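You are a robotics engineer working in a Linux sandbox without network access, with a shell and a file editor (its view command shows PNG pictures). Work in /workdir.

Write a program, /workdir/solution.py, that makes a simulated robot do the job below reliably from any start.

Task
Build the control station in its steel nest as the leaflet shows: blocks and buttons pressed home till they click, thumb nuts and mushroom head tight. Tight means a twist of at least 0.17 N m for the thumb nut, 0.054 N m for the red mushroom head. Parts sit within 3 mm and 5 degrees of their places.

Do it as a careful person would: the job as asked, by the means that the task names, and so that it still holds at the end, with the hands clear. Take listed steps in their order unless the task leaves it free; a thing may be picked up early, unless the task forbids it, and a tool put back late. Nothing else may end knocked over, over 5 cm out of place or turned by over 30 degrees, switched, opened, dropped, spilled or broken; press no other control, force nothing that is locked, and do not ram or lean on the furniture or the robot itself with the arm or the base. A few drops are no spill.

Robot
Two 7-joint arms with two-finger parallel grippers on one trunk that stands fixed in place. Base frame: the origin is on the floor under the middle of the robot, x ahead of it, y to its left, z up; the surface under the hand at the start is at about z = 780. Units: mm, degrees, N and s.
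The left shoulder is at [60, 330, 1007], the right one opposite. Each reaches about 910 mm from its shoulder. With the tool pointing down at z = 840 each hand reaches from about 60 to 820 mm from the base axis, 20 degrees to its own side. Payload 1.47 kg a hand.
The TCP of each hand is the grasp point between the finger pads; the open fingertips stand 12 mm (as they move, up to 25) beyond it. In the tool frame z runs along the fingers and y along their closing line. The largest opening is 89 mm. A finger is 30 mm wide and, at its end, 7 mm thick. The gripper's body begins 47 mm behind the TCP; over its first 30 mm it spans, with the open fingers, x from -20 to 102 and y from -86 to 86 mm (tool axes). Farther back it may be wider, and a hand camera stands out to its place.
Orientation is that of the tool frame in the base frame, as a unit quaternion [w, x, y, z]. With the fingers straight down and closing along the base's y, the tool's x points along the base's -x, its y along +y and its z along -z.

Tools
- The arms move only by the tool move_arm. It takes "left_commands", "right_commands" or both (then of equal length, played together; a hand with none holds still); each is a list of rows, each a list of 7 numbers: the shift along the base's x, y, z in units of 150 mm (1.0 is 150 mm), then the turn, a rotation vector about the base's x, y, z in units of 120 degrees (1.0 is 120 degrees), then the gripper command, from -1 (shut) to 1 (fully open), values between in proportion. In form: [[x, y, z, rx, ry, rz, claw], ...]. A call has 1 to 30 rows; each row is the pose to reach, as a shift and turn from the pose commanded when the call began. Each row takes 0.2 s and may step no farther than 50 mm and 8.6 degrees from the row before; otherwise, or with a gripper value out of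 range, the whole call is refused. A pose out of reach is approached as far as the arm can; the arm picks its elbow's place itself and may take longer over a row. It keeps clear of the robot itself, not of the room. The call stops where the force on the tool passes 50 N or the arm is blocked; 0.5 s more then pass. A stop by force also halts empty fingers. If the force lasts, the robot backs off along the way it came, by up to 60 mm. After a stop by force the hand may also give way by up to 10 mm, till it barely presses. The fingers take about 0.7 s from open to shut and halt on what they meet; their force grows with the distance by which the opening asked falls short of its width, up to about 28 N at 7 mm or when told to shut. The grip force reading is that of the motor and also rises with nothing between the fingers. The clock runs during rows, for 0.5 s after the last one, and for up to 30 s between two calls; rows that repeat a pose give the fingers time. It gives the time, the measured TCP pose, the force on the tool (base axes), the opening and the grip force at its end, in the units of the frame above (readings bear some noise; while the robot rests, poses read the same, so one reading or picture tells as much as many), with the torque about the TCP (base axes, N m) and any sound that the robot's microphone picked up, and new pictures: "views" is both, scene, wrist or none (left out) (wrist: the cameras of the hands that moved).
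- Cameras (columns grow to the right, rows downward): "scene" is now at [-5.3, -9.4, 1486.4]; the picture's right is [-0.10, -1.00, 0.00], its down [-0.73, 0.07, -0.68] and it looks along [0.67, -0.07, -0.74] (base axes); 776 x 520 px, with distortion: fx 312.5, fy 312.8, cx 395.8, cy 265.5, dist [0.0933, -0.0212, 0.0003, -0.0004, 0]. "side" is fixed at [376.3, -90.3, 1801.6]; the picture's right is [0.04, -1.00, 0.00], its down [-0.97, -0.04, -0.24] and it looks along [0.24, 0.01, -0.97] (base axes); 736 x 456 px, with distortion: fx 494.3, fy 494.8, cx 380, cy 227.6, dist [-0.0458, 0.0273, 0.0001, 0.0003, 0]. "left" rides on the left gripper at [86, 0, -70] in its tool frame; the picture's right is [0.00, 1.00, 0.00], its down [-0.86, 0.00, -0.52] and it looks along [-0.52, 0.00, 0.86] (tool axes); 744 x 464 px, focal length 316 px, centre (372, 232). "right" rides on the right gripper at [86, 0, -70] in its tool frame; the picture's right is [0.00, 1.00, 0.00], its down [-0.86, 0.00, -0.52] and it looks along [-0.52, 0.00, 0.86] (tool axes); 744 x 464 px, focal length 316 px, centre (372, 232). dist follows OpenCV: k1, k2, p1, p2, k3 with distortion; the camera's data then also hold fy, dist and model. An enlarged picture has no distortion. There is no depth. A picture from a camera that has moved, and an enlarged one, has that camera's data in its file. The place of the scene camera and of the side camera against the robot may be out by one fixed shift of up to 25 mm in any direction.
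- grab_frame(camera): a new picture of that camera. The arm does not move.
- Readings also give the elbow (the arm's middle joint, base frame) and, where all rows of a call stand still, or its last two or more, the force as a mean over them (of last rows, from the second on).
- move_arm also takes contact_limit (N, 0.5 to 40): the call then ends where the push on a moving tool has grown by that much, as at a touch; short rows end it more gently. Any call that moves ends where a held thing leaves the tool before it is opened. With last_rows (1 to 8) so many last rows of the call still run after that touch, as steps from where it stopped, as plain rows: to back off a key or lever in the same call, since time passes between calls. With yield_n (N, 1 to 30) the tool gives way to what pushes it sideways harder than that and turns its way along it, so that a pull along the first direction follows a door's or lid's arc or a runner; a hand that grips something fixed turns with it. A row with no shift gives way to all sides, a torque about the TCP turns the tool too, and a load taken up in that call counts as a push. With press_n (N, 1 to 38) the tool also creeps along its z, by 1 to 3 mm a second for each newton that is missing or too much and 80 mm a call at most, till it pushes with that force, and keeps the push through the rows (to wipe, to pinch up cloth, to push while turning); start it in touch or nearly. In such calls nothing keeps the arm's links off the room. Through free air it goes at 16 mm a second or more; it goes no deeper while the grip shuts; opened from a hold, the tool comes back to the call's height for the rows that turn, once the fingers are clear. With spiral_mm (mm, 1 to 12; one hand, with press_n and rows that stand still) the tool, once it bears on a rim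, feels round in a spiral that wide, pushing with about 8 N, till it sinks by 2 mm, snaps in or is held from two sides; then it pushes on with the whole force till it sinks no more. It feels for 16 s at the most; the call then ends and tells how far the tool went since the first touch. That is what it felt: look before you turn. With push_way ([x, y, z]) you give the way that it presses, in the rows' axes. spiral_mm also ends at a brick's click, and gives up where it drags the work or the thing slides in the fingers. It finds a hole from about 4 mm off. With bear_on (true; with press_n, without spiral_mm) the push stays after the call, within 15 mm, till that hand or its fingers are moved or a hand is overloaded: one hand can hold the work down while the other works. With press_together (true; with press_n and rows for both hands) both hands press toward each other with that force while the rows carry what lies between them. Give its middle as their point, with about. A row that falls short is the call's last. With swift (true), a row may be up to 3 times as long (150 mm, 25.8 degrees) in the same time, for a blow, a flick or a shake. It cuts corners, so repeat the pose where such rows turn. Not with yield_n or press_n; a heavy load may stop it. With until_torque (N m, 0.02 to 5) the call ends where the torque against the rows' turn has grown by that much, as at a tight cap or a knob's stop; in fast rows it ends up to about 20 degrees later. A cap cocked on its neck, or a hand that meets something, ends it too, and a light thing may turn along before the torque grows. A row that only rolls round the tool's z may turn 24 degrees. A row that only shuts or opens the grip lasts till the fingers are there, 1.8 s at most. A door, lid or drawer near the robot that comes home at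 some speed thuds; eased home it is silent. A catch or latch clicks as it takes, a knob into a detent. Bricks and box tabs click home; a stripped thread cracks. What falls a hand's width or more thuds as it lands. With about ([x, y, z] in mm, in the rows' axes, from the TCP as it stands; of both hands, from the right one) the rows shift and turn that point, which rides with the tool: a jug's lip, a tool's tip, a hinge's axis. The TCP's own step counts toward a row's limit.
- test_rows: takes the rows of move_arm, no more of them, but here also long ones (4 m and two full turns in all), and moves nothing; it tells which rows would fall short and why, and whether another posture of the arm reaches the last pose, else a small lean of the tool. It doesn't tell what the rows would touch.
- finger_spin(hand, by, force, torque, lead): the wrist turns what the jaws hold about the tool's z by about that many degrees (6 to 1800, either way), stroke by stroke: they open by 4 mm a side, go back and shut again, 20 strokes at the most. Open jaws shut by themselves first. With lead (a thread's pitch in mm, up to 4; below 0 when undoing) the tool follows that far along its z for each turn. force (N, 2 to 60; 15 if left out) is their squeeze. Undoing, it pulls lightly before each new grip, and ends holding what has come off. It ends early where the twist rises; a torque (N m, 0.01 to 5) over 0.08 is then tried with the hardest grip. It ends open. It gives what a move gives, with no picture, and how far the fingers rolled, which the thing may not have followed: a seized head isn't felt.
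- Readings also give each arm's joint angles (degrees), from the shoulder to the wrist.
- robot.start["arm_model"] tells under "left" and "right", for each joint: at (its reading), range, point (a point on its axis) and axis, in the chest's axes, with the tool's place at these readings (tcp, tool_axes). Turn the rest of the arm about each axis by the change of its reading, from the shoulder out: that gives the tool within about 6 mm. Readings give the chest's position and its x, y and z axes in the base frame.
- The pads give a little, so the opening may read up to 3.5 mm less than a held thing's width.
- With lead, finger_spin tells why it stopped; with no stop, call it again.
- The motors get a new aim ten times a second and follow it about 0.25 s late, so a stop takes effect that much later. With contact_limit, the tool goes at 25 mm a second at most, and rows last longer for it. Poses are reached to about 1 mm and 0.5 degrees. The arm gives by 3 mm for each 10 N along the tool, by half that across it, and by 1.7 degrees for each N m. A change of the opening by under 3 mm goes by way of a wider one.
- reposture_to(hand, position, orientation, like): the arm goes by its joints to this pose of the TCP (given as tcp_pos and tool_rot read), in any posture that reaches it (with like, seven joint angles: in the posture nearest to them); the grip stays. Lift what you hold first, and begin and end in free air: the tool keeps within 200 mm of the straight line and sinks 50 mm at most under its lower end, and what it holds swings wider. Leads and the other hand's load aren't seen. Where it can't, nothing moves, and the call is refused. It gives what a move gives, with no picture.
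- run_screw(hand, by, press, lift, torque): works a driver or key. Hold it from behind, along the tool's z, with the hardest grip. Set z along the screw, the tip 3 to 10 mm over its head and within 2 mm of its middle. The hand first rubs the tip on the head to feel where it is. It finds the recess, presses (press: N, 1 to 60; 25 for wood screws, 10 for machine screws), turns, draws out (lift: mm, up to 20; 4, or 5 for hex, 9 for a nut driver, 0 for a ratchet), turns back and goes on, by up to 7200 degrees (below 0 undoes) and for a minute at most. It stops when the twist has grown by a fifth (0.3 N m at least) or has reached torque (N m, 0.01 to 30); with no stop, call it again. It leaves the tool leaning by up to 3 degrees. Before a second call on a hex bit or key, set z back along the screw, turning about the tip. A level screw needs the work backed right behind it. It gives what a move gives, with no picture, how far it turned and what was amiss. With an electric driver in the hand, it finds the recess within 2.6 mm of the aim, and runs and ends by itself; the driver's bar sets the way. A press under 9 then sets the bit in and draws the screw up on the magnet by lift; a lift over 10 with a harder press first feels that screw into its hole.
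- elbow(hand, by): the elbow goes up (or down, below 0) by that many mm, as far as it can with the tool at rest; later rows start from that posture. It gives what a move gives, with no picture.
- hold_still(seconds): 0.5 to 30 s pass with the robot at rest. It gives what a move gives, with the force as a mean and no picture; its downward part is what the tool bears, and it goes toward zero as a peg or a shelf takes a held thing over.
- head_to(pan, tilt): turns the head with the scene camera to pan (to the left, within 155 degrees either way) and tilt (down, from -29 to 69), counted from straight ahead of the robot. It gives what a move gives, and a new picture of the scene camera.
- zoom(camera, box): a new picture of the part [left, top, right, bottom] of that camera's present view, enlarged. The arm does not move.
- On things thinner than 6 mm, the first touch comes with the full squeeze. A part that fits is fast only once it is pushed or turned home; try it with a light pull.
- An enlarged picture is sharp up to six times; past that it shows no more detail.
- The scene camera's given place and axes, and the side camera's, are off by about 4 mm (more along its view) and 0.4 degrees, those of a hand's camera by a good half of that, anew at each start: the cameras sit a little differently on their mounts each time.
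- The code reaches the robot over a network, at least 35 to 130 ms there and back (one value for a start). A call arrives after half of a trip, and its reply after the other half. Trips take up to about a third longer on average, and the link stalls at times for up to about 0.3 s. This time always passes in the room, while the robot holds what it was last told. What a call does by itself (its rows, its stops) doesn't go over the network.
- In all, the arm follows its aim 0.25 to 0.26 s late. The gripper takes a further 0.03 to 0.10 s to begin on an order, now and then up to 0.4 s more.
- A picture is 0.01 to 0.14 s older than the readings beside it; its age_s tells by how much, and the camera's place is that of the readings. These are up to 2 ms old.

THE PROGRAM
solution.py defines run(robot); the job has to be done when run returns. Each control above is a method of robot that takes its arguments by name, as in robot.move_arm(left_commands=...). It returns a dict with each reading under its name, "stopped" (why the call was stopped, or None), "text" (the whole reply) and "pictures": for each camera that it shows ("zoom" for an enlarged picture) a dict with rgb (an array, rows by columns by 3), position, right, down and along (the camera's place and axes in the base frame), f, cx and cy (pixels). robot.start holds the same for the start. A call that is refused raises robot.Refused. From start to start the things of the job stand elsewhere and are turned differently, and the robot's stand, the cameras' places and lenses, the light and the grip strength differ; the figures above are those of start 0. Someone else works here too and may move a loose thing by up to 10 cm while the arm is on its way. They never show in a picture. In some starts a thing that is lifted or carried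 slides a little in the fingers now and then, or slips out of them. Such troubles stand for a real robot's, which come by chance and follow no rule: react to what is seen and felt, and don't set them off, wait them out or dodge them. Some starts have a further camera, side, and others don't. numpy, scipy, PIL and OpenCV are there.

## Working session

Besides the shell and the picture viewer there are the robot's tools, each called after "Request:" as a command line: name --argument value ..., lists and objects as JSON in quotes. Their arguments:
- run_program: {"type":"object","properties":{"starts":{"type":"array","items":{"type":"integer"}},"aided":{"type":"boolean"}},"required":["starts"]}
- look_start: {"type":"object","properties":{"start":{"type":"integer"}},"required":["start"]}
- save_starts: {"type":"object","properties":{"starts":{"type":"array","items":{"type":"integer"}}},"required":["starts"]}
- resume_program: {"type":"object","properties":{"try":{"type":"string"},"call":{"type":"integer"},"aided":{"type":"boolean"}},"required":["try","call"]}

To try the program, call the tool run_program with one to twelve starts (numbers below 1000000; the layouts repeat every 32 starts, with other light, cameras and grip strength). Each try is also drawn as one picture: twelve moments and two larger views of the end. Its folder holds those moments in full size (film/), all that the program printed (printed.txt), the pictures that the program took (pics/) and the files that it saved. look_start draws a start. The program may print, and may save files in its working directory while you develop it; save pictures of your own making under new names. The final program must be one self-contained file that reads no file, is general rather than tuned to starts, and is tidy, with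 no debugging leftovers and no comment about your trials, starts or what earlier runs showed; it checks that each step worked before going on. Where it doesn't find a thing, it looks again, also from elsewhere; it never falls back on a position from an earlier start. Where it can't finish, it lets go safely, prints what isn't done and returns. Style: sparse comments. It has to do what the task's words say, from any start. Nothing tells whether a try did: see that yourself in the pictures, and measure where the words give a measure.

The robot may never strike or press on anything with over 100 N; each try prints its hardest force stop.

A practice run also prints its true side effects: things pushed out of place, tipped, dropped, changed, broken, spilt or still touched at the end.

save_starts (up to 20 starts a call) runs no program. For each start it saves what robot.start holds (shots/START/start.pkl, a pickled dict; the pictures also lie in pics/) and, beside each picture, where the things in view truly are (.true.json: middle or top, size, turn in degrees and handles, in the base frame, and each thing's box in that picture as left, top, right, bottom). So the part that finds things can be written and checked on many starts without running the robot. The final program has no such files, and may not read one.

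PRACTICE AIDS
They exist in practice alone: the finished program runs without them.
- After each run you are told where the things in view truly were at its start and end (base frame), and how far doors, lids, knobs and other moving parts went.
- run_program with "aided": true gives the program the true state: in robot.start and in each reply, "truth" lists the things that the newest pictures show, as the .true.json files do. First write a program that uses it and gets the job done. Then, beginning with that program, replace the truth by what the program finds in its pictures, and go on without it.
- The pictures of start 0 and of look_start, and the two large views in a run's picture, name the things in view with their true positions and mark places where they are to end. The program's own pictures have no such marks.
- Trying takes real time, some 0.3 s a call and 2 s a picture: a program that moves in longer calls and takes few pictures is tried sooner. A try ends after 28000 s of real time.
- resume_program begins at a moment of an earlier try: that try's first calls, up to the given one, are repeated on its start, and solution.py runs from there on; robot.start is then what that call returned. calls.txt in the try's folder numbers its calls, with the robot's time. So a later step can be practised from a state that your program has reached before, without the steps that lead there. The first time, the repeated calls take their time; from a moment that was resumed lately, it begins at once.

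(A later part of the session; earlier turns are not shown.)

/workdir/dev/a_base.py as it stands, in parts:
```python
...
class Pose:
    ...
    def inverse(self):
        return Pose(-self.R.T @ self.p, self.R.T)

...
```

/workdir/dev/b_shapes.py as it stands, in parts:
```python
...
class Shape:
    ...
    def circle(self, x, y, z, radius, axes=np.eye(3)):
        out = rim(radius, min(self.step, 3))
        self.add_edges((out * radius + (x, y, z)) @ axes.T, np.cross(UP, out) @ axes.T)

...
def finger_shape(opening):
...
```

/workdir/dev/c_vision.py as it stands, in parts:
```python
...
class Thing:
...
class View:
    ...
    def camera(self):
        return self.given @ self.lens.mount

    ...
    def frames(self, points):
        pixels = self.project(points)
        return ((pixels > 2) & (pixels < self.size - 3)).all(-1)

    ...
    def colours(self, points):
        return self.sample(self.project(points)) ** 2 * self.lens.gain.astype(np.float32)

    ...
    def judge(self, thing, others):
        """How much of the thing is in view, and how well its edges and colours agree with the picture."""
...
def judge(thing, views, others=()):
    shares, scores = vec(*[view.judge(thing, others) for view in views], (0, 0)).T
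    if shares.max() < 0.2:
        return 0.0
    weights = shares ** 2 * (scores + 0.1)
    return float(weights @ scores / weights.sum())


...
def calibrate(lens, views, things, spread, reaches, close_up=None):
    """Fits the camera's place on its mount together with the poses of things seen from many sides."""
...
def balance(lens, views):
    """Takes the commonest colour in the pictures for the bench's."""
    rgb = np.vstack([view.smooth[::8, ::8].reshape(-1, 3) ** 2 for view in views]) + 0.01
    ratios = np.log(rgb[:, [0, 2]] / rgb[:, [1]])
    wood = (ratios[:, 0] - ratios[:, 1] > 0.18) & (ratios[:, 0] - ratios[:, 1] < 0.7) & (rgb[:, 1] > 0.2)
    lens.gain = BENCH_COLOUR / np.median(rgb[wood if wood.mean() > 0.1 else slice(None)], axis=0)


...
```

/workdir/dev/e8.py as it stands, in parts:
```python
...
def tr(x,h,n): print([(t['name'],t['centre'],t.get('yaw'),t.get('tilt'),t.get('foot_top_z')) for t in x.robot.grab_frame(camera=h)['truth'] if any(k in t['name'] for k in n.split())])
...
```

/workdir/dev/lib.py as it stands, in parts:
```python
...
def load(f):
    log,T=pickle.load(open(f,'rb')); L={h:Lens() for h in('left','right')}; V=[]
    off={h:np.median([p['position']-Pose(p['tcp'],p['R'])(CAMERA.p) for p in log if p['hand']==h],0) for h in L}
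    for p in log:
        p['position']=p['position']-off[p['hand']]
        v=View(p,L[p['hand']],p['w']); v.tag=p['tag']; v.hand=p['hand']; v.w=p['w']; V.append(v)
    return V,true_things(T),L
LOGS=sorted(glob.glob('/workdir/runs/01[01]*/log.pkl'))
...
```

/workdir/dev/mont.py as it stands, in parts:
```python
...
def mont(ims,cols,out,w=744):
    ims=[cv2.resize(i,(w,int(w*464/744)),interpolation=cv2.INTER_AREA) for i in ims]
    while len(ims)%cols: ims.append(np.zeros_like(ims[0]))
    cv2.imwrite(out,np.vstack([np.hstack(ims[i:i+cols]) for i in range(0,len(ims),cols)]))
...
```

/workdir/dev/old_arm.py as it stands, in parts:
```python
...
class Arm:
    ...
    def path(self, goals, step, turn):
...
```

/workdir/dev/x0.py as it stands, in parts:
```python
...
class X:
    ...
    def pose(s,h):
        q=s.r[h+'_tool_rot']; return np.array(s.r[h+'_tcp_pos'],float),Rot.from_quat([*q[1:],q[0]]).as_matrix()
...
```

```bash
cd /workdir; cat dev/old_arm.py; cat dev/lib.py; cat dev/mont.py; ls /tmp/*.py; cat /tmp/t6.py; cat /tmp/t2.py
```

```text
# ---------------------------------------------------------------- arms

FULL_OPENING = 89.0
WRIST_REACH, WRIST_BEHIND, WRIST_ASIDE = 638, 247, 76
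CAMERA = Pose([86, 0, -70], np.array([[0, -0.8562, -0.5167], [1, 0, 0], [0, -0.5167, 0.8562]]))
FOCAL, PICTURE = 316.2, vec(744, 464)


def tip_reach(opening):
    return np.interp(opening, [0, 20, 29, 40, 56, 72, 89], [25, 25.4, 25.1, 24.3, 22, 18.3, 12.2])


class Arm:
    def __init__(self, robot, name):
        self.robot, self.name = robot, name
        self.side = 1 if name == "left" else -1
        start = robot.start
        self.shoulder = vec(*start["chest position"]) + start["arm_model"][name]["point"][0] if "arm_model" in start else vec(60, 330 * self.side, 1007)
        self.mount = Pose()
        self.aim, self.trust = None, 0
        self.read(start)
        self.claw = self.width if self.width > 1 else 0

    def read(self, reply, aim=None):
        """Takes in the readings, and averages them into an estimate of the commanded pose."""
        w, x, y, z = reply[self.name + "_tool_rot"]
        self.pose = Pose(reply[self.name + "_tcp_pos"], Rotation.from_quat([x, y, z, w]).as_matrix())
        self.force = vec(*reply[self.name + "_contact_force"])
        self.torque = vec(*reply[self.name + "_wrist_torque"])
        self.width = reply[self.name + "_gripper_width"]
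        self.joints = reply[self.name + "_joint angles"]
        self.stopped, self.text = reply["stopped"], reply["text"]
        if aim is None or self.stopped or not self.is_at(aim, 3, 1.5):
            self.aim, self.trust = self.pose, 1
            return
        self.trust = min(self.trust + 1, 4)
        turn = rot(rotvec_of(self.pose.R @ aim.R.T) / self.trust)
        self.aim = Pose(aim.p + (self.pose.p - aim.p) / self.trust, turn @ aim.R)

    def is_at(self, pose, mm, degrees):
        return (np.linalg.norm(self.pose.p - pose.p) < mm
                and np.linalg.norm(rotvec_of(self.pose.R @ pose.R.T)) < degrees)

    def posture(self, pose):
        """Distance from shoulder to wrist, and the wrist's twist, with the elbow up."""
        z = pose.R[:, 2]
        out = pose.p - WRIST_BEHIND * z - self.shoulder
        forearm = unit(out) - 0.9 * UP * np.sqrt(max(0, 1 - (np.linalg.norm(out) / 725) ** 2))
        aside = unit(forearm - (forearm @ z) * z)
        twist = np.degrees(np.arctan2(aside @ pose.R[:, 1], aside @ pose.R[:, 0]))
        return np.linalg.norm(out - WRIST_ASIDE * aside), twist

    def reaches(self, pose, margin=0):
        stretch, twist = self.posture(pose)
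        return 200 < stretch < WRIST_REACH - margin and abs(twist) < 160

    def unwound_yaw(self, pose, twist):
        nominal = twist + 180 + bearing(pose.p - self.shoulder)
        return nominal + wrap(tool_yaw(pose) - nominal)

    def path(self, goals, step, turn):
        pose, poses = self.aim, []
        yaw = self.unwound_yaw(pose, self.side * self.joints[6])
        for goal in goals:
            small = np.linalg.norm(rotvec_of(goal.R @ pose.R.T)) < 20
            swing = (wrap(tool_yaw(goal) - yaw) if small
                     else self.unwound_yaw(goal, self.posture(goal)[1]) - yaw)
            tilt = rotvec_of(about_z(-swing) @ goal.R @ pose.R.T)
            count = int(1 + max(np.linalg.norm(goal.p - pose.p) / step,
                                np.hypot(swing, np.linalg.norm(tilt)) / turn))
            for t in np.arange(1, count + 1) / count:
                poses.append(Pose(pose.p + t * (goal.p - pose.p), about_z(t * swing) @ rot(t * tilt) @ pose.R))
            pose, yaw = goal, yaw + swing
        return poses

    def play(self, poses, **options):
        """Runs the poses as rows; False if the robot stopped on the way."""
        while poses:
            rows = []
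            for pose in poses[:30]:
                turn = rotvec_of(pose.R @ self.aim.R.T)
                if np.linalg.norm(turn) > 150 and rows:
                    break
                claw = np.clip(2 * self.claw / FULL_OPENING - 1, -1, 1)
                rows.append([float(v) for v in (*(pose.p - self.aim.p) / 150, *turn / 120, claw)])
            reply = self.robot.move_arm(**{self.name + "_commands": rows}, **options)
            self.read(reply, None if "press_n" in options else poses[len(rows) - 1])
            if self.stopped:
                return False
            poses = poses[len(rows):]
        return True

    def move(self, *goals, opening=None, step=45, turn=8, rest=0, **options):
        if opening is not None:
            self.claw = opening
        poses = self.path(goals, step, turn)
        return self.play(poses + poses[-1:] * rest, **options)

    def grip(self, opening):
        self.claw = opening
        return self.play([self.aim])

    def call(self, control, **arguments):
        self.read(getattr(self.robot, control)(**arguments))

    def set_posture(self, pose):
        x, y, z, w = Rotation.from_matrix(pose.R).as_quat()
        like = [self.side * bearing(pose.p - self.shoulder) * -1, 0, 0, 110, 0, 65, self.side * self.posture(pose)[1]]
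        self.call("reposture_to", hand=self.name, position=pose.p.tolist(),
                  orientation=[float(v) for v in (w, x, y, z)], like=[float(v) for v in like])

    def picture(self, box):
        for _ in range(4):
            picture = self.robot.zoom(camera=self.name, box=[int(round(v)) for v in box])["pictures"]["zoom"]
            if np.linalg.norm(picture["position"] - self.pose(CAMERA.p)) < 0.6:
                break
            self.play([self.aim])
        return picture

    def frame(self, points, margin=12):
        """The part of the hand camera's view that holds these points."""
        local = (self.pose @ CAMERA).inverse()(points)
        pixels = PICTURE / 2 + FOCAL * local[:, :2] / np.maximum(local[:, 2:], 20)
        low, high = np.clip(pixels.min(0) - margin, 0, PICTURE), np.clip(pixels.max(0) + margin, 0, PICTURE)
        half = PICTURE / 2 * np.clip(((high - low) / PICTURE).max(), 1 / 5, 1)
        middle = np.clip((low + high) / 2, half, PICTURE - half)
        return [*(middle - half), *(middle + half)]
import pickle,glob,sys,time
for _f in sorted(glob.glob('/workdir/dev/[a-g]_*.py')): exec(compile(open(_f).read(),_f,'exec'))
np.set_printoptions(suppress=True,linewidth=200,precision=2)
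from mont import mont
NAMES={'steel nest':NEST,'station box':BOX,'station cover':COVER,'cable gland':GLAND,'thumb nut':NUT,'red mushroom head':MUSHROOM,'green contact block':BLOCKS[GREEN],'blue lamp block':BLOCKS[BLUE],'red contact block':BLOCKS[RED],'green run button':BUTTONS[GREEN],'blue pilot lens':BUTTONS[BLUE],'stop actuator':BUTTONS[RED],'housing tray':TRAYS[0],'button tray':TRAYS[1]}
def true_things(T):
    return [Thing(NAMES[t['name']],upright([*t['centre'][:2],t['foot_top_z'][0]],t['yaw'])) for t in T if t['name'] in NAMES]
def load(f):
    log,T=pickle.load(open(f,'rb')); L={h:Lens() for h in('left','right')}; V=[]
    off={h:np.median([p['position']-Pose(p['tcp'],p['R'])(CAMERA.p) for p in log if p['hand']==h],0) for h in L}
    for p in log:
        p['position']=p['position']-off[p['hand']]
        v=View(p,L[p['hand']],p['w']); v.tag=p['tag']; v.hand=p['hand']; v.w=p['w']; V.append(v)
    return V,true_things(T),L
LOGS=sorted(glob.glob('/workdir/runs/01[01]*/log.pkl'))
def draw(v,things,k=1,img=None,others=(),col=(255,0,255)):
    img=cv2.resize(v.rgb[...,::-1],None,fx=k,fy=k,interpolation=cv2.INTER_CUBIC) if img is None else img
    for t in things:
        P=v.outline(t,[o for o in others if o is not t])[0]
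        for u in v.project(t.pose(P)): cv2.circle(img,tuple(((u+.5)*k*16-8).astype(int)),18,col,-1,cv2.LINE_AA,4)
    return img
import sys,pickle,cv2,numpy as np,glob
def mont(ims,cols,out,w=744):
    ims=[cv2.resize(i,(w,int(w*464/744)),interpolation=cv2.INTER_AREA) for i in ims]
    while len(ims)%cols: ims.append(np.zeros_like(ims[0]))
    cv2.imwrite(out,np.vstack([np.hstack(ims[i:i+cols]) for i in range(0,len(ims),cols)]))
if __name__=='__main__':
    cols=int(sys.argv[1]); w=int(sys.argv[2]); ims=[]
    for f in sys.argv[3:]:
        im=pickle.load(open(f,'rb'))['rgb'][...,::-1].copy() if f.endswith('pkl') else cv2.imread(f)
        cv2.putText(im,f.split('/')[-1][:-4],(5,20),0,0.6,(255,0,255),2); ims.append(im)
    mont(ims,cols,'/tmp/m.png',w)
/tmp/a.py
/tmp/o.py
/tmp/o2.py
/tmp/t1.py
/tmp/t2.py
/tmp/t3.py
/tmp/t4.py
/tmp/t5.py
/tmp/t6.py
import sys; sys.path.insert(0,'/workdir/dev')
from lib import *
M=pickle.load(open('/workdir/dev/mounts.pkl','rb'))
def err(a,b): 
    P=vec([0,10,110],[0,-20,170],[0,-100,350]); return np.linalg.norm(a(a.inverse()(P))-b(a.inverse()(P)),axis=1)
for f in LOGS[int(sys.argv[1]):int(sys.argv[2])]:
    V,T,L=load(f); S=[v for v in V if v.tag=='survey']; print(f)
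    for h in L:
        fv=[v for v in V if v.hand==h and v.tag=='finger'][0]; fv.fingers=Thing(finger_shape(89),fv.tool)
        calibrate(L[h],[],[],(),(8,6,4,2.5,1.5,1),fv); balance(L[h],[v for v in S if v.hand==h])
        print(h,err(L[h].mount,Pose(*M[f,h])),L[h].gain)
    t0=time.time(); O=Overhead(S,(330,-560),(900,660)); found=[]
    for shape,n in [(NEST,1),(COVER,1),(BOX,1),(TRAYS[0],1),(TRAYS[1],1),(MUSHROOM,1),*[(b,1) for b in BLOCKS.values()],*[(b,1) for b in BUTTONS.values()],(NUT,2),(GLAND,2)]:
        t1=time.time(); big=[t for t in found if t.shape not in TRAYS]
        P=O.proposals(shape,np.eye(3),780 if shape in TRAYS+[NEST] else 782,3+2*n,[] if shape in TRAYS else big); t2=time.time(); out=[]
        for s,p in P:
            th=Thing(shape,p); th=fit(th,showing(th,S,4 if shape.radius<50 else 8),(4,4,2,1,1,10),big,(5,3,2))
            tt=[t for t in T if t.shape is shape]; t=min(tt,key=lambda t:np.linalg.norm(t.middle-th.middle)) if tt else th
            out.append((th.score,s,th,np.linalg.norm(t.middle-th.middle),wrap(t.pose.yaw-th.pose.yaw,360/shape.symmetry) if shape.symmetry else 0))
        out.sort(key=lambda o:-o[0]); found+=[o[2] for o in out[:n]]
        print('%-20s'%shape.name,' | '.join('%.2f %.2f d%.1f y%.0f'%(o[0],o[1],o[3],o[4]) for o in out),'t %.1f %.1f'%(t2-t1,time.time()-t2))
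    print(time.time()-t0)
import sys; sys.path.insert(0,'/workdir/dev')
from lib import *
M={}
for f in LOGS:
    V,T,L=load(f); T=[t for t in T if t.shape not in TRAYS]
    for h in L:
        t0=time.time()
        vs=[v for v in V if v.hand==h and v.tag!='finger']
        tt=[t for t in T if sum(v.frames(t.middle) for v in vs)>=2]
        out=calibrate(L[h],vs,tt,(3,3,.05,.1,.1,2),(8,6,4,3,2,1.5))
        d=np.array([o.pose.p-t.pose.p for o,t in zip(out,tt)])
        print(f[-20:],h,L[h].mount.p,rotvec_of(L[h].mount.R),'shift',d.mean(0),d.std(0),len(tt),round(time.time()-t0,1))
        M[f,h]=L[h].mount.p,L[h].mount.R
pickle.dump(M,open('/workdir/dev/mounts.pkl','wb'))
```

```bash
cd /workdir; cat dev/x0.py; cat dev/e8.py; cat dev/e7.py; ls runs/011_start0 runs/012_start11 runs/003_start0; ls shots | head -30
```

```text
import numpy as np, pickle, cv2
from scipy.spatial.transform import Rotation as Rot
DOWN=np.diag([-1.,1.,-1.])
def rz(d): return Rot.from_euler('z',d,degrees=True).as_matrix()
def ry(d): return Rot.from_euler('y',d,degrees=True).as_matrix()
def rx(d): return Rot.from_euler('x',d,degrees=True).as_matrix()
class X:
    def __init__(s,robot):
        s.robot=robot; s.r=robot.start; s.g={h:(1 if robot.start[h+'_gripper_width']>85 else -1) for h in('left','right')}; s.n=0; s.truth=robot.start.get('truth')
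    def pose(s,h):
        q=s.r[h+'_tool_rot']; return np.array(s.r[h+'_tcp_pos'],float),Rot.from_quat([*q[1:],q[0]]).as_matrix()
    def call(s,name,**k):
        r=getattr(s.robot,name)(**k)
        if 'left_tcp_pos' in r: s.r=r
        if r.get('truth'): s.truth=r['truth']
        return r
    def rows(s,h,p=None,R=None,step=40,turn=8):
        p0,R0=s.pose(h); d=np.zeros(3) if p is None else np.array(p,float)-p0
        w=np.zeros(3) if R is None else Rot.from_matrix(R@R0.T).as_rotvec(degrees=True)
        n=int(max(1,np.ceil(np.linalg.norm(d)/step),np.ceil(np.linalg.norm(w)/turn)))
        return [[*(d*i/n/150),*(w*i/n/120),s.g[h]] for i in range(1,n+1)]
    def go(s,h,p=None,R=None,w=None,step=40,turn=8,hold=0,**k):
        if w is not None: s.g[h]=float(np.clip(w/89*2-1,-1,1))
        rows=s.rows(h,p,R,step,turn); rows+=[rows[-1]]*hold
        r=s.call('move_arm',**{h+'_commands':[[float(v) for v in x] for x in rows[:30]]},**k)
        if len(rows)>30 and not r['stopped']: return s.go(h,p,R,w,step,turn,hold,**k)
        return r
    def rel(s,h,d=(0,0,0),n=1,w=None,rot=(0,0,0),hold=0,**k):
        if w is not None: s.g[h]=float(np.clip(w/89*2-1,-1,1))
        rows=[[*(np.array(d)*i/n/150),*(np.array(rot)*i/n/120),s.g[h]] for i in range(1,n+1)]; rows+=[rows[-1]]*hold
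        return s.call('move_arm',**{h+'_commands':[[float(v) for v in x] for x in rows]},**k)
    def show(s,h,tag=''):
        r=s.r; p,R=s.pose(h)
        extra=[l for l in r['text'].split('\n') if not l.startswith(('left','right','chest','head','clock'))]
        print(tag,'t',r['clock'],p,'yaw %.1f'%np.degrees(np.arctan2(-R[1,0],-R[0,0])),'z',R[:,2].round(3)[:2],'F',r[h+'_contact_force'],'T',r[h+'_wrist_torque'],'w',r[h+'_gripper_width'],r[h+'_grip_force'],(extra or ''))
    def zoom(s,h,P,rad,tag=None):
        p,R=s.pose(h); c=p+R@[86,0,-70]; A=R@np.array([[0,1,0],[-.856,0,-.517],[-.517,0,.856]]).T
        v=A.T@(np.array(P)-c); u=np.array([372,232])+316.2*v[:2]/v[2]; k=316.2*rad/v[2]
        k=min(k,232); kx=k*744/464
        u=np.clip(u,[kx,k],[744-kx,464-k])
        r=s.robot.zoom(camera=h,box=[int(u[0]-kx),int(u[1]-k),int(u[0]+kx),int(u[1]+k)])
        pic=r['pictures']['zoom']; pic['tcp']=p; pic['R']=R; pic['hand']=h; pic['truth']=r.get('truth'); pic['w']=s.r[h+'_gripper_width']
        s.n+=1
        pickle.dump(pic,open(f'z{s.n:03d}_{tag}.pkl','wb'))
        return pic
    def find(s,name): return [t for t in s.truth if name in t['name']]
    def view(s,h,P,yaw,dist,pitch=0):
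        R=rz(yaw)@DOWN@ry(pitch)
        cam=np.array(P)-dist*(R@[-.517,0,.856])
        return cam-R@[86,0,-70],R
def tip(w): return np.interp(w,[0,20,29,40,56,72,89],[25,25.4,25.1,24.3,22,18.3,12.2])
def goyaw(x,h,p,yaw,w=None):
    sy=330 if h=='left' else -330; sg=1 if h=='left' else -1
    p0,R0=x.pose(h); y0=np.degrees(np.arctan2(-R0[1,0],-R0[0,0])); j7=x.r[h+'_joint angles'][6]
    az=lambda q:np.degrees(np.arctan2(q[1]-sy,q[0]-60))
    d=min([(yaw-y0+180)%360-180+k*360 for k in(-1,0,1)],key=lambda d:abs(j7+sg*(d-az(p)+az(p0))))
    if abs(d)>150: x.go(h,(p0+p)/2,rz(y0+d/2)@DOWN,w)
    return x.go(h,p,rz(yaw)@DOWN,w,hold=1)
def exact(x,h,p,yaw):
    for i in range(3):
        if np.linalg.norm(x.pose(h)[0]-p)<.35: break
        x.go(h,p,rz(yaw)@DOWN,hold=1)
    x.show(h,'exact%d'%i)
def pick(x,h,xy,yaw,z,w,op):
    p0,_=x.pose(h); x.go(h,[p0[0],p0[1],max(p0[2],920)])
    goyaw(x,h,np.array([*xy,920]),yaw,op); p=np.array([*xy,z+tip(w)]); x.go(h,p,rz(yaw)@DOWN,step=25,hold=1); exact(x,h,p,yaw)
    x.rel(h,w=0,hold=2); x.show(h,'grip'); x.go(h,[*xy,930],step=25); x.show(h,'up')
def over(x,h,xy,yaw,z):
    goyaw(x,h,np.array([*xy,max(z,930)]),yaw); p=np.array([*xy,z]); x.go(h,p,rz(yaw)@DOWN,step=20,hold=1); exact(x,h,p,yaw)
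def probe(x,h,n,dz,fmax=30):
    for i in range(n):
        x.rel(h,(0,0,-dz),hold=2); x.show(h,'  pr')
        if x.r[h+'_contact_force'][2]>fmax: break
import time
def tr(x,h,n): print([(t['name'],t['centre'],t.get('yaw'),t.get('tilt'),t.get('foot_top_z')) for t in x.robot.grab_frame(camera=h)['truth'] if any(k in t['name'] for k in n.split())])
def roll(x,h,deg,step,**k):
    n=int(np.ceil(abs(deg)/step)); p,R=x.pose(h); z=R[:,2]
    rows=[[0,0,0,*(float(v) for v in z*deg*i/n/120),x.g[h]] for i in range(1,n+1)]
    t=x.r['clock']; j=x.r[h+'_joint angles'][6]
    try: x.call('move_arm',**{h+'_commands':rows},**k)
    except Exception as e: print('refused',e); raise
    x.show(h,'roll %.0f dj %.0f dt %.1f'%(deg,x.r[h+'_joint angles'][6]-j,x.r['clock']-t)); return x.r['stopped']
def run(robot):
    x=X(robot); h='left'; T={}
    for t in x.truth: T.setdefault(t['name'],[]).append(t)
    x.go('right',[330,-430,1090])
    C=np.array([580.,415,806])
    if T['steel nest'][0]['centre'][0]<500:
        for P,ring,zg in(([662,36],0,12),([585,59],-42,13)):
            pick(x,h,P,90,780+zg,29,44); x.zoom(h,x.pose(h)[0]+[0,0,-25],30,'held')
            over(x,h,C[:2]+[0,ring],90,806+zg+25.1+2)
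            probe(x,h,22,1.5,30); x.zoom(h,x.pose(h)[0]+[0,0,-25],30,'in')
            x.rel(h,w=44,hold=2); x.rel(h,(0,0,60),3); x.zoom(h,C+[0,ring,10],40,'done'); tr(x,h,'lens stop cover')
        pick(x,h,[465,-185],0,784+8,40,56); x.zoom(h,x.pose(h)[0]+[0,0,-25],30,'held')
        over(x,h,C[:2]+[0,-42],90,806+30+8+24.3+2)
        probe(x,h,16,1.5,4); x.zoom(h,x.pose(h)[0]+[0,0,-25],30,'mushon'); tr(x,h,'mush stop')
        w=48; lim=.05
    else:
        pick(x,h,[665,214],90,780+4,24,44)
        over(x,h,[490,335],90,850+4+25.3+2)
        probe(x,h,14,1.5,4); tr(x,h,'nut box'); w=32; lim=.12
    for i in range(9):
        x.rel(h,w=w,hold=1); p,R=x.pose(h)
        j=x.r[h+'_joint angles'][6]
        roll(x,h,140-j,23.9); x.rel(h,(0,0,-.8),w=0,hold=2); x.show(h,'shut')
        st=roll(x,h,-280,23.9,until_torque=lim) if False else None
        j=x.r[h+'_joint angles'][6]; print('j7',j); break
    sg=1
    x.rel(h,w=w,hold=1); j0=x.r[h+'_joint angles'][6]; roll(x,h,-10,10); sg=np.sign(j0-x.r[h+'_joint angles'][6]); print('sign',sg)
    for i in range(10):
        x.rel(h,w=w,hold=1)
        j=x.r[h+'_joint angles'][6]
        roll(x,h,-140-sg*j,23.9); x.rel(h,(0,0,-.8),w=0,hold=2); x.show(h,'shut')
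        st=roll(x,h,280,23.9,until_torque=lim); tr(x,h,'mush stop' if w>40 else 'nut')
        if st: break
    x.rel(h,w=w,hold=1); j=x.r[h+'_joint angles'][6]; roll(x,h,-120-sg*j,23.9); x.rel(h,w=0,hold=2); x.show(h,'shut')
    for i in range(24): roll(x,h,5,5)
    tr(x,h,'mush stop cover' if w>40 else 'nut box')
import pickle,time
def run(robot):
    t0=time.time()
    arms=[Arm(robot,n) for n in('left','right')]; T=robot.start['truth']; log=[]; seen={}
    def snap(a,box,tag):
        r=robot.zoom(camera=a.name,box=[int(round(v)) for v in box]); p=r['pictures']['zoom']
        for t in r['truth']: seen[t['name'],tuple(t['centre'])]=t
        log.append(dict(p,tag=tag,hand=a.name,tcp=a.pose.p,R=a.pose.R,w=a.width,joints=a.joints))
        return np.linalg.norm(p['position']-a.pose(CAMERA.p))
    for a in arms:
        a.claw=89; a.set_posture(tool_pose([330,a.side*430,1090],-90*a.side)); print(a.name,a.joints,a.posture(a.pose),a.width)
    for a in arms:
        s=a.side; e=[]
        for y,yaw,xs in((480,-90,(530,590)),(300,-90,(590,530)),(130,-90,(510,570)),(150,90,(570,510)),(350,90,(530,590))):
            for x in xs:
                g=tool_pose([x,s*y,1100],s*yaw); a.move(g,opening=89,turn=16,step=60,swift=True,rest=1); e.append((snap(a,[140,0,604,289],'survey').round(1),np.linalg.norm(a.pose.p-g.p).round(1)))
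            print(a.joints,np.round(a.posture(a.pose)))
        print(np.array(e).T.tolist())
        a.move(tool_pose([380,s*250,900],s*90),rest=1)
        for w in(89,56,24):
            a.grip(w); snap(a,a.frame(a.pose([[x,y*(w/2+14),z] for x in(-15,15) for y in(-1,1) for z in(-22,26)]),5),'finger')
        a.claw=89
        name='station cover' if s==1 else 'blue lamp block'
        c=np.array([t for t in seen.values() if t['name']==name][0]['centre'])
        for yaw,h,dx in((60,95,0),(130,130,0),(230,95,20),(300,130,0),(300,80,-25)):
            g=tool_pose(c+[0,0,h],yaw); g=g.shifted(g.R[:,1]*dx)
            if not a.reaches(g): continue
            a.move(g,turn=16,swift=True,rest=1); r=60 if s==1 else 25
            snap(a,a.frame(c+np.array([[x,y,0] for x in(-r,r) for y in(-r,r)]),5),'cal')
        a.move(a.aim.at_height(1050),tool_pose([330,s*430,1090],-90*s),turn=16,swift=True)
    pickle.dump((log,list(seen.values())),open('log.pkl','wb')); print('real',time.time()-t0)
runs/003_start0:
calls.txt
film.png
printed.txt
solution.py
z001_box.pkl
z002_box.pkl
z003_box.pkl
z004_box.pkl
z005_box.pkl
z006_box.pkl
z007_cover.pkl
z008_cover.pkl
z009_cover.pkl
z010_cover.pkl
z011_boxend.pkl
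z012_boxend.pkl
z013_boxend.pkl
z014_gland.pkl
z015_gland.pkl
z016_gland.pkl
z017_gland.pkl
z018_nut.pkl
z019_nut.pkl
z020_nest.pkl
z021_nest.pkl
z022_nest.pkl
z023_green_contact.pkl
z024_green_contact.pkl
z025_red_contact.pkl
z026_red_contact.pkl
z027_green_run.pkl
z028_green_run.pkl
z029_mushroom.pkl
z030_mushroom.pkl
z031_stop_act.pkl
z032_stop_act.pkl
z033_blue_lamp.pkl
z034_blue_lamp.pkl
z035_pilot.pkl
z036_pilot.pkl

runs/011_start0:
calls.txt
film.png
log.pkl
printed.txt
solution.py

runs/012_start11:
calls.txt
film
film.png
pics
printed.txt
solution.py
z001_held.pkl
z002_in.pkl
z003_done.pkl
z004_held.pkl
z005_in.pkl
z006_done.pkl
z007_held.pkl
z008_mushon.pkl
0
1
10
11
12
13
14
15
2
3
4
5
6
7
8
9
```

View /workdir/start0/pics/000_scene.png

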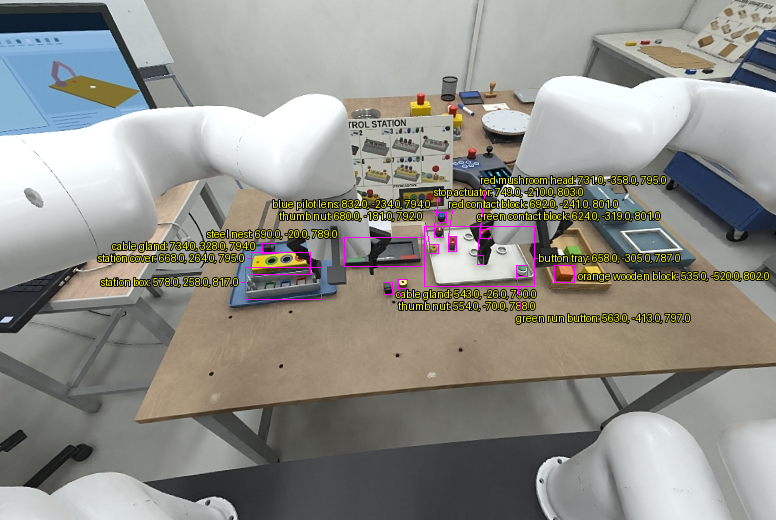

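View /workdir/start0/pics/000_side.png

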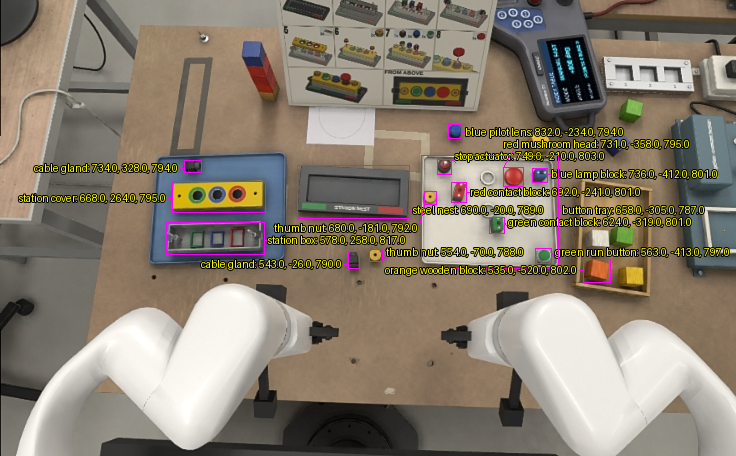

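```bash
cd /workdir; cat > /tmp/s1.py <<'E'
import sys; sys.path.insert(0,'/workdir/dev')
from lib import *
M=pickle.load(open('/workdir/dev/mounts.pkl','rb'))
f=LOGS[int(sys.argv[1])]; print(f)
V,T,L=load(f)
for h in L: L[h].mount=Pose(*M[f,h])
S=[v for v in V if v.tag=='survey'][::2]+[v for v in V if v.tag=='finger'][::3]
mont([v.rgb[...,::-1].copy() for v in S],3,'/tmp/m.png',620)
E
python3 /tmp/s1.py 1
```

```text
/workdir/runs/011_start0/log.pkl
```

View /tmp/m.png

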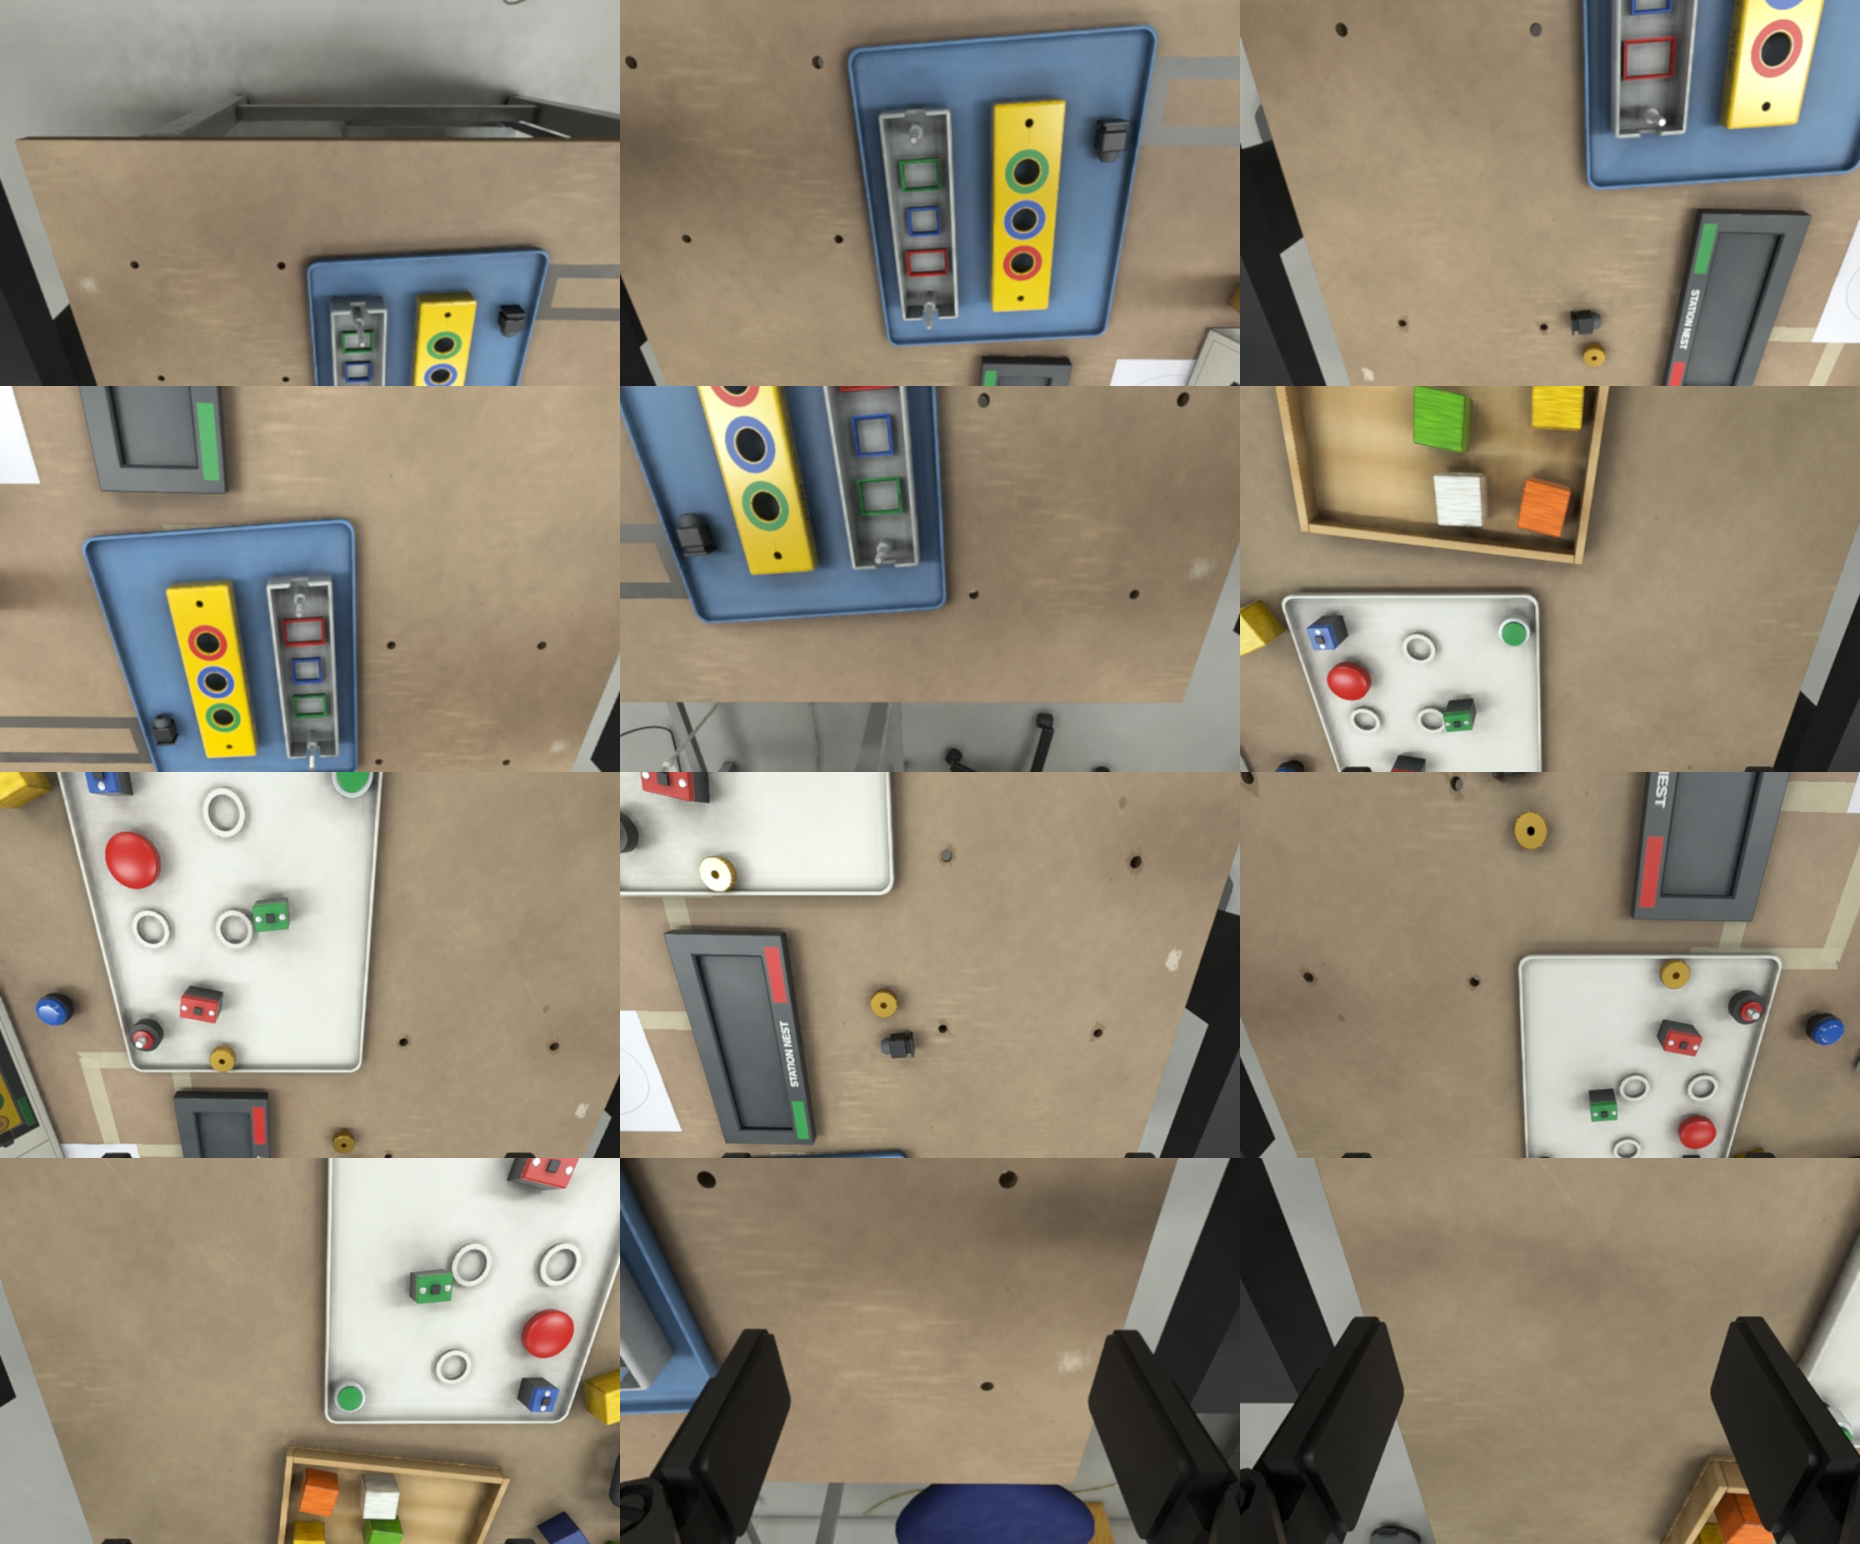

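```bash
cd /workdir; cat > /tmp/s2.py <<'E'
import sys; sys.path.insert(0,'/workdir/dev')
from lib import *
M=pickle.load(open('/workdir/dev/mounts.pkl','rb'))
def err(a,b): 
    P=vec([0,10,110],[0,-20,170],[0,-100,350]); return np.linalg.norm(a(a.inverse()(P))-b(a.inverse()(P)),axis=1)
for f in LOGS:
    V,T,L=load(f); S=[v for v in V if v.tag=='survey']; print(f)
    for h in L:
        t0=time.time()
        fv=[v for v in V if v.hand==h and v.tag=='finger'][0]; fv.fingers=Thing(finger_shape(89),fv.tool)
        balance(L[h],[v for v in S if v.hand==h]); tr=[]
        for shift in product((-4,0,4),repeat=3):
            L[h].mount=Pose(shift); calibrate(L[h],[],[],(),(3,2,1.5,1),fv)
            tr.append((fv.judge(fv.fingers,[])[1],L[h].mount))
        tr.sort(key=lambda t:-t[0])
        print(h,err(tr[0][1],Pose(*M[f,h])),np.round([t[0] for t in tr[:12]],2),round(time.time()-t0,1))
E
python3 /tmp/s2.py
cat > /tmp/s3.py <<'E'
import sys; sys.path.insert(0,'/workdir/dev')
from lib import *
M=pickle.load(open('/workdir/dev/mounts.pkl','rb'))
f=LOGS[int(sys.argv[1])]; print(f)
V,T,L=load(f)
for h in L: L[h].mount=Pose(*M[f,h])
S=[v for v in V if v.tag=='survey']
out=[]
for t in T:
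    if t.shape in TRAYS:
        print(t.shape.name,t.pose.p,t.pose.yaw)
        k=3; g=np.stack(np.meshgrid(np.arange(-150,150,1/k),np.arange(130,-130,-1/k)),-1)
        P=t.pose(np.dstack([g,np.full(g.shape[:2],float(sys.argv[2]))]))
        tot=np.zeros((*g.shape[:2],3)); n=np.zeros(g.shape[:2])
        for v in S:
            s=v.frames(P); w=s*np.linalg.norm(P-v.camera.p,axis=-1)**-8.; tot+=v.colours(P)*w[...,None]; n+=w
        im=(tot/np.maximum(n,1e-40)[...,None]*255).clip(0,255).astype(np.uint8)[...,::-1].copy()
        for x in range(-140,141,20):
            for y in range(-120,121,20): cv2.circle(im,(int((x+150)*k),int((130-y)*k)),1 if x or y else 3,(255,0,255),-1)
        out.append(im)
cv2.imwrite('/tmp/m.png',np.hstack(out))
E
python3 /tmp/s3.py 1 12
```

```text
/workdir/runs/010_start3/log.pkl
left [0.48 0.45 0.44] [0.9  0.9  0.9  0.9  0.89 0.66 0.66 0.66 0.47 0.45 0.41 0.4 ] 0.4
right [0.32 0.2  0.4 ] [0.93 0.93 0.93 0.93 0.93 0.93 0.53 0.53 0.52 0.52 0.52 0.3 ] 0.3
/workdir/runs/011_start0/log.pkl
left [0.5  0.46 0.8 ] [0.87 0.87 0.87 0.86 0.86 0.86 0.86 0.86 0.86 0.76 0.49 0.47] 0.4
right [0.18 0.26 0.71] [0.93 0.93 0.93 0.93 0.93 0.93 0.93 0.93 0.51 0.5  0.5  0.46] 0.4
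/workdir/runs/011_start1/log.pkl
left [0.15 0.54 1.73] [0.95 0.95 0.95 0.87 0.74 0.62 0.62 0.6  0.5  0.46 0.46 0.43] 0.4
right [0.21 0.25 0.57] [0.91 0.91 0.91 0.91 0.91 0.91 0.91 0.91 0.91 0.91 0.89 0.59] 0.4
/workdir/runs/011_start11/log.pkl
left [0.05 0.4  1.53] [0.95 0.95 0.95 0.94 0.94 0.94 0.91 0.6  0.59 0.54 0.5  0.5 ] 0.4
right [0.63 0.56 1.16] [0.94 0.94 0.94 0.94 0.94 0.94 0.94 0.94 0.93 0.55 0.53 0.53] 0.7
/workdir/runs/011_start14/log.pkl
left [0.25 0.26 0.36] [0.91 0.91 0.91 0.91 0.91 0.91 0.9  0.67 0.57 0.52 0.48 0.47] 0.4
right [0.15 0.17 1.  ] [0.95 0.94 0.94 0.94 0.94 0.94 0.94 0.94 0.82 0.49 0.49 0.49] 0.4
/workdir/runs/011_start5/log.pkl
left [0.48 0.45 0.52] [0.9  0.9  0.9  0.67 0.66 0.66 0.52 0.45 0.44 0.44 0.39 0.38] 0.4
right [0.48 0.49 0.63] [0.92 0.92 0.92 0.92 0.92 0.92 0.84 0.7  0.48 0.48 0.47 0.42] 0.4
/workdir/runs/011_start8/log.pkl
left [0.29 0.28 0.29] [0.9  0.9  0.9  0.9  0.9  0.9  0.9  0.89 0.65 0.45 0.42 0.42] 0.4
right [0.52 0.49 0.65] [0.91 0.91 0.91 0.91 0.91 0.91 0.91 0.68 0.61 0.53 0.48 0.44] 0.4
/workdir/runs/011_start0/log.pkl
housing tray [646. 262. 780.] -86.0
button tray [ 658. -305.  780.] -89.99999999999999
```

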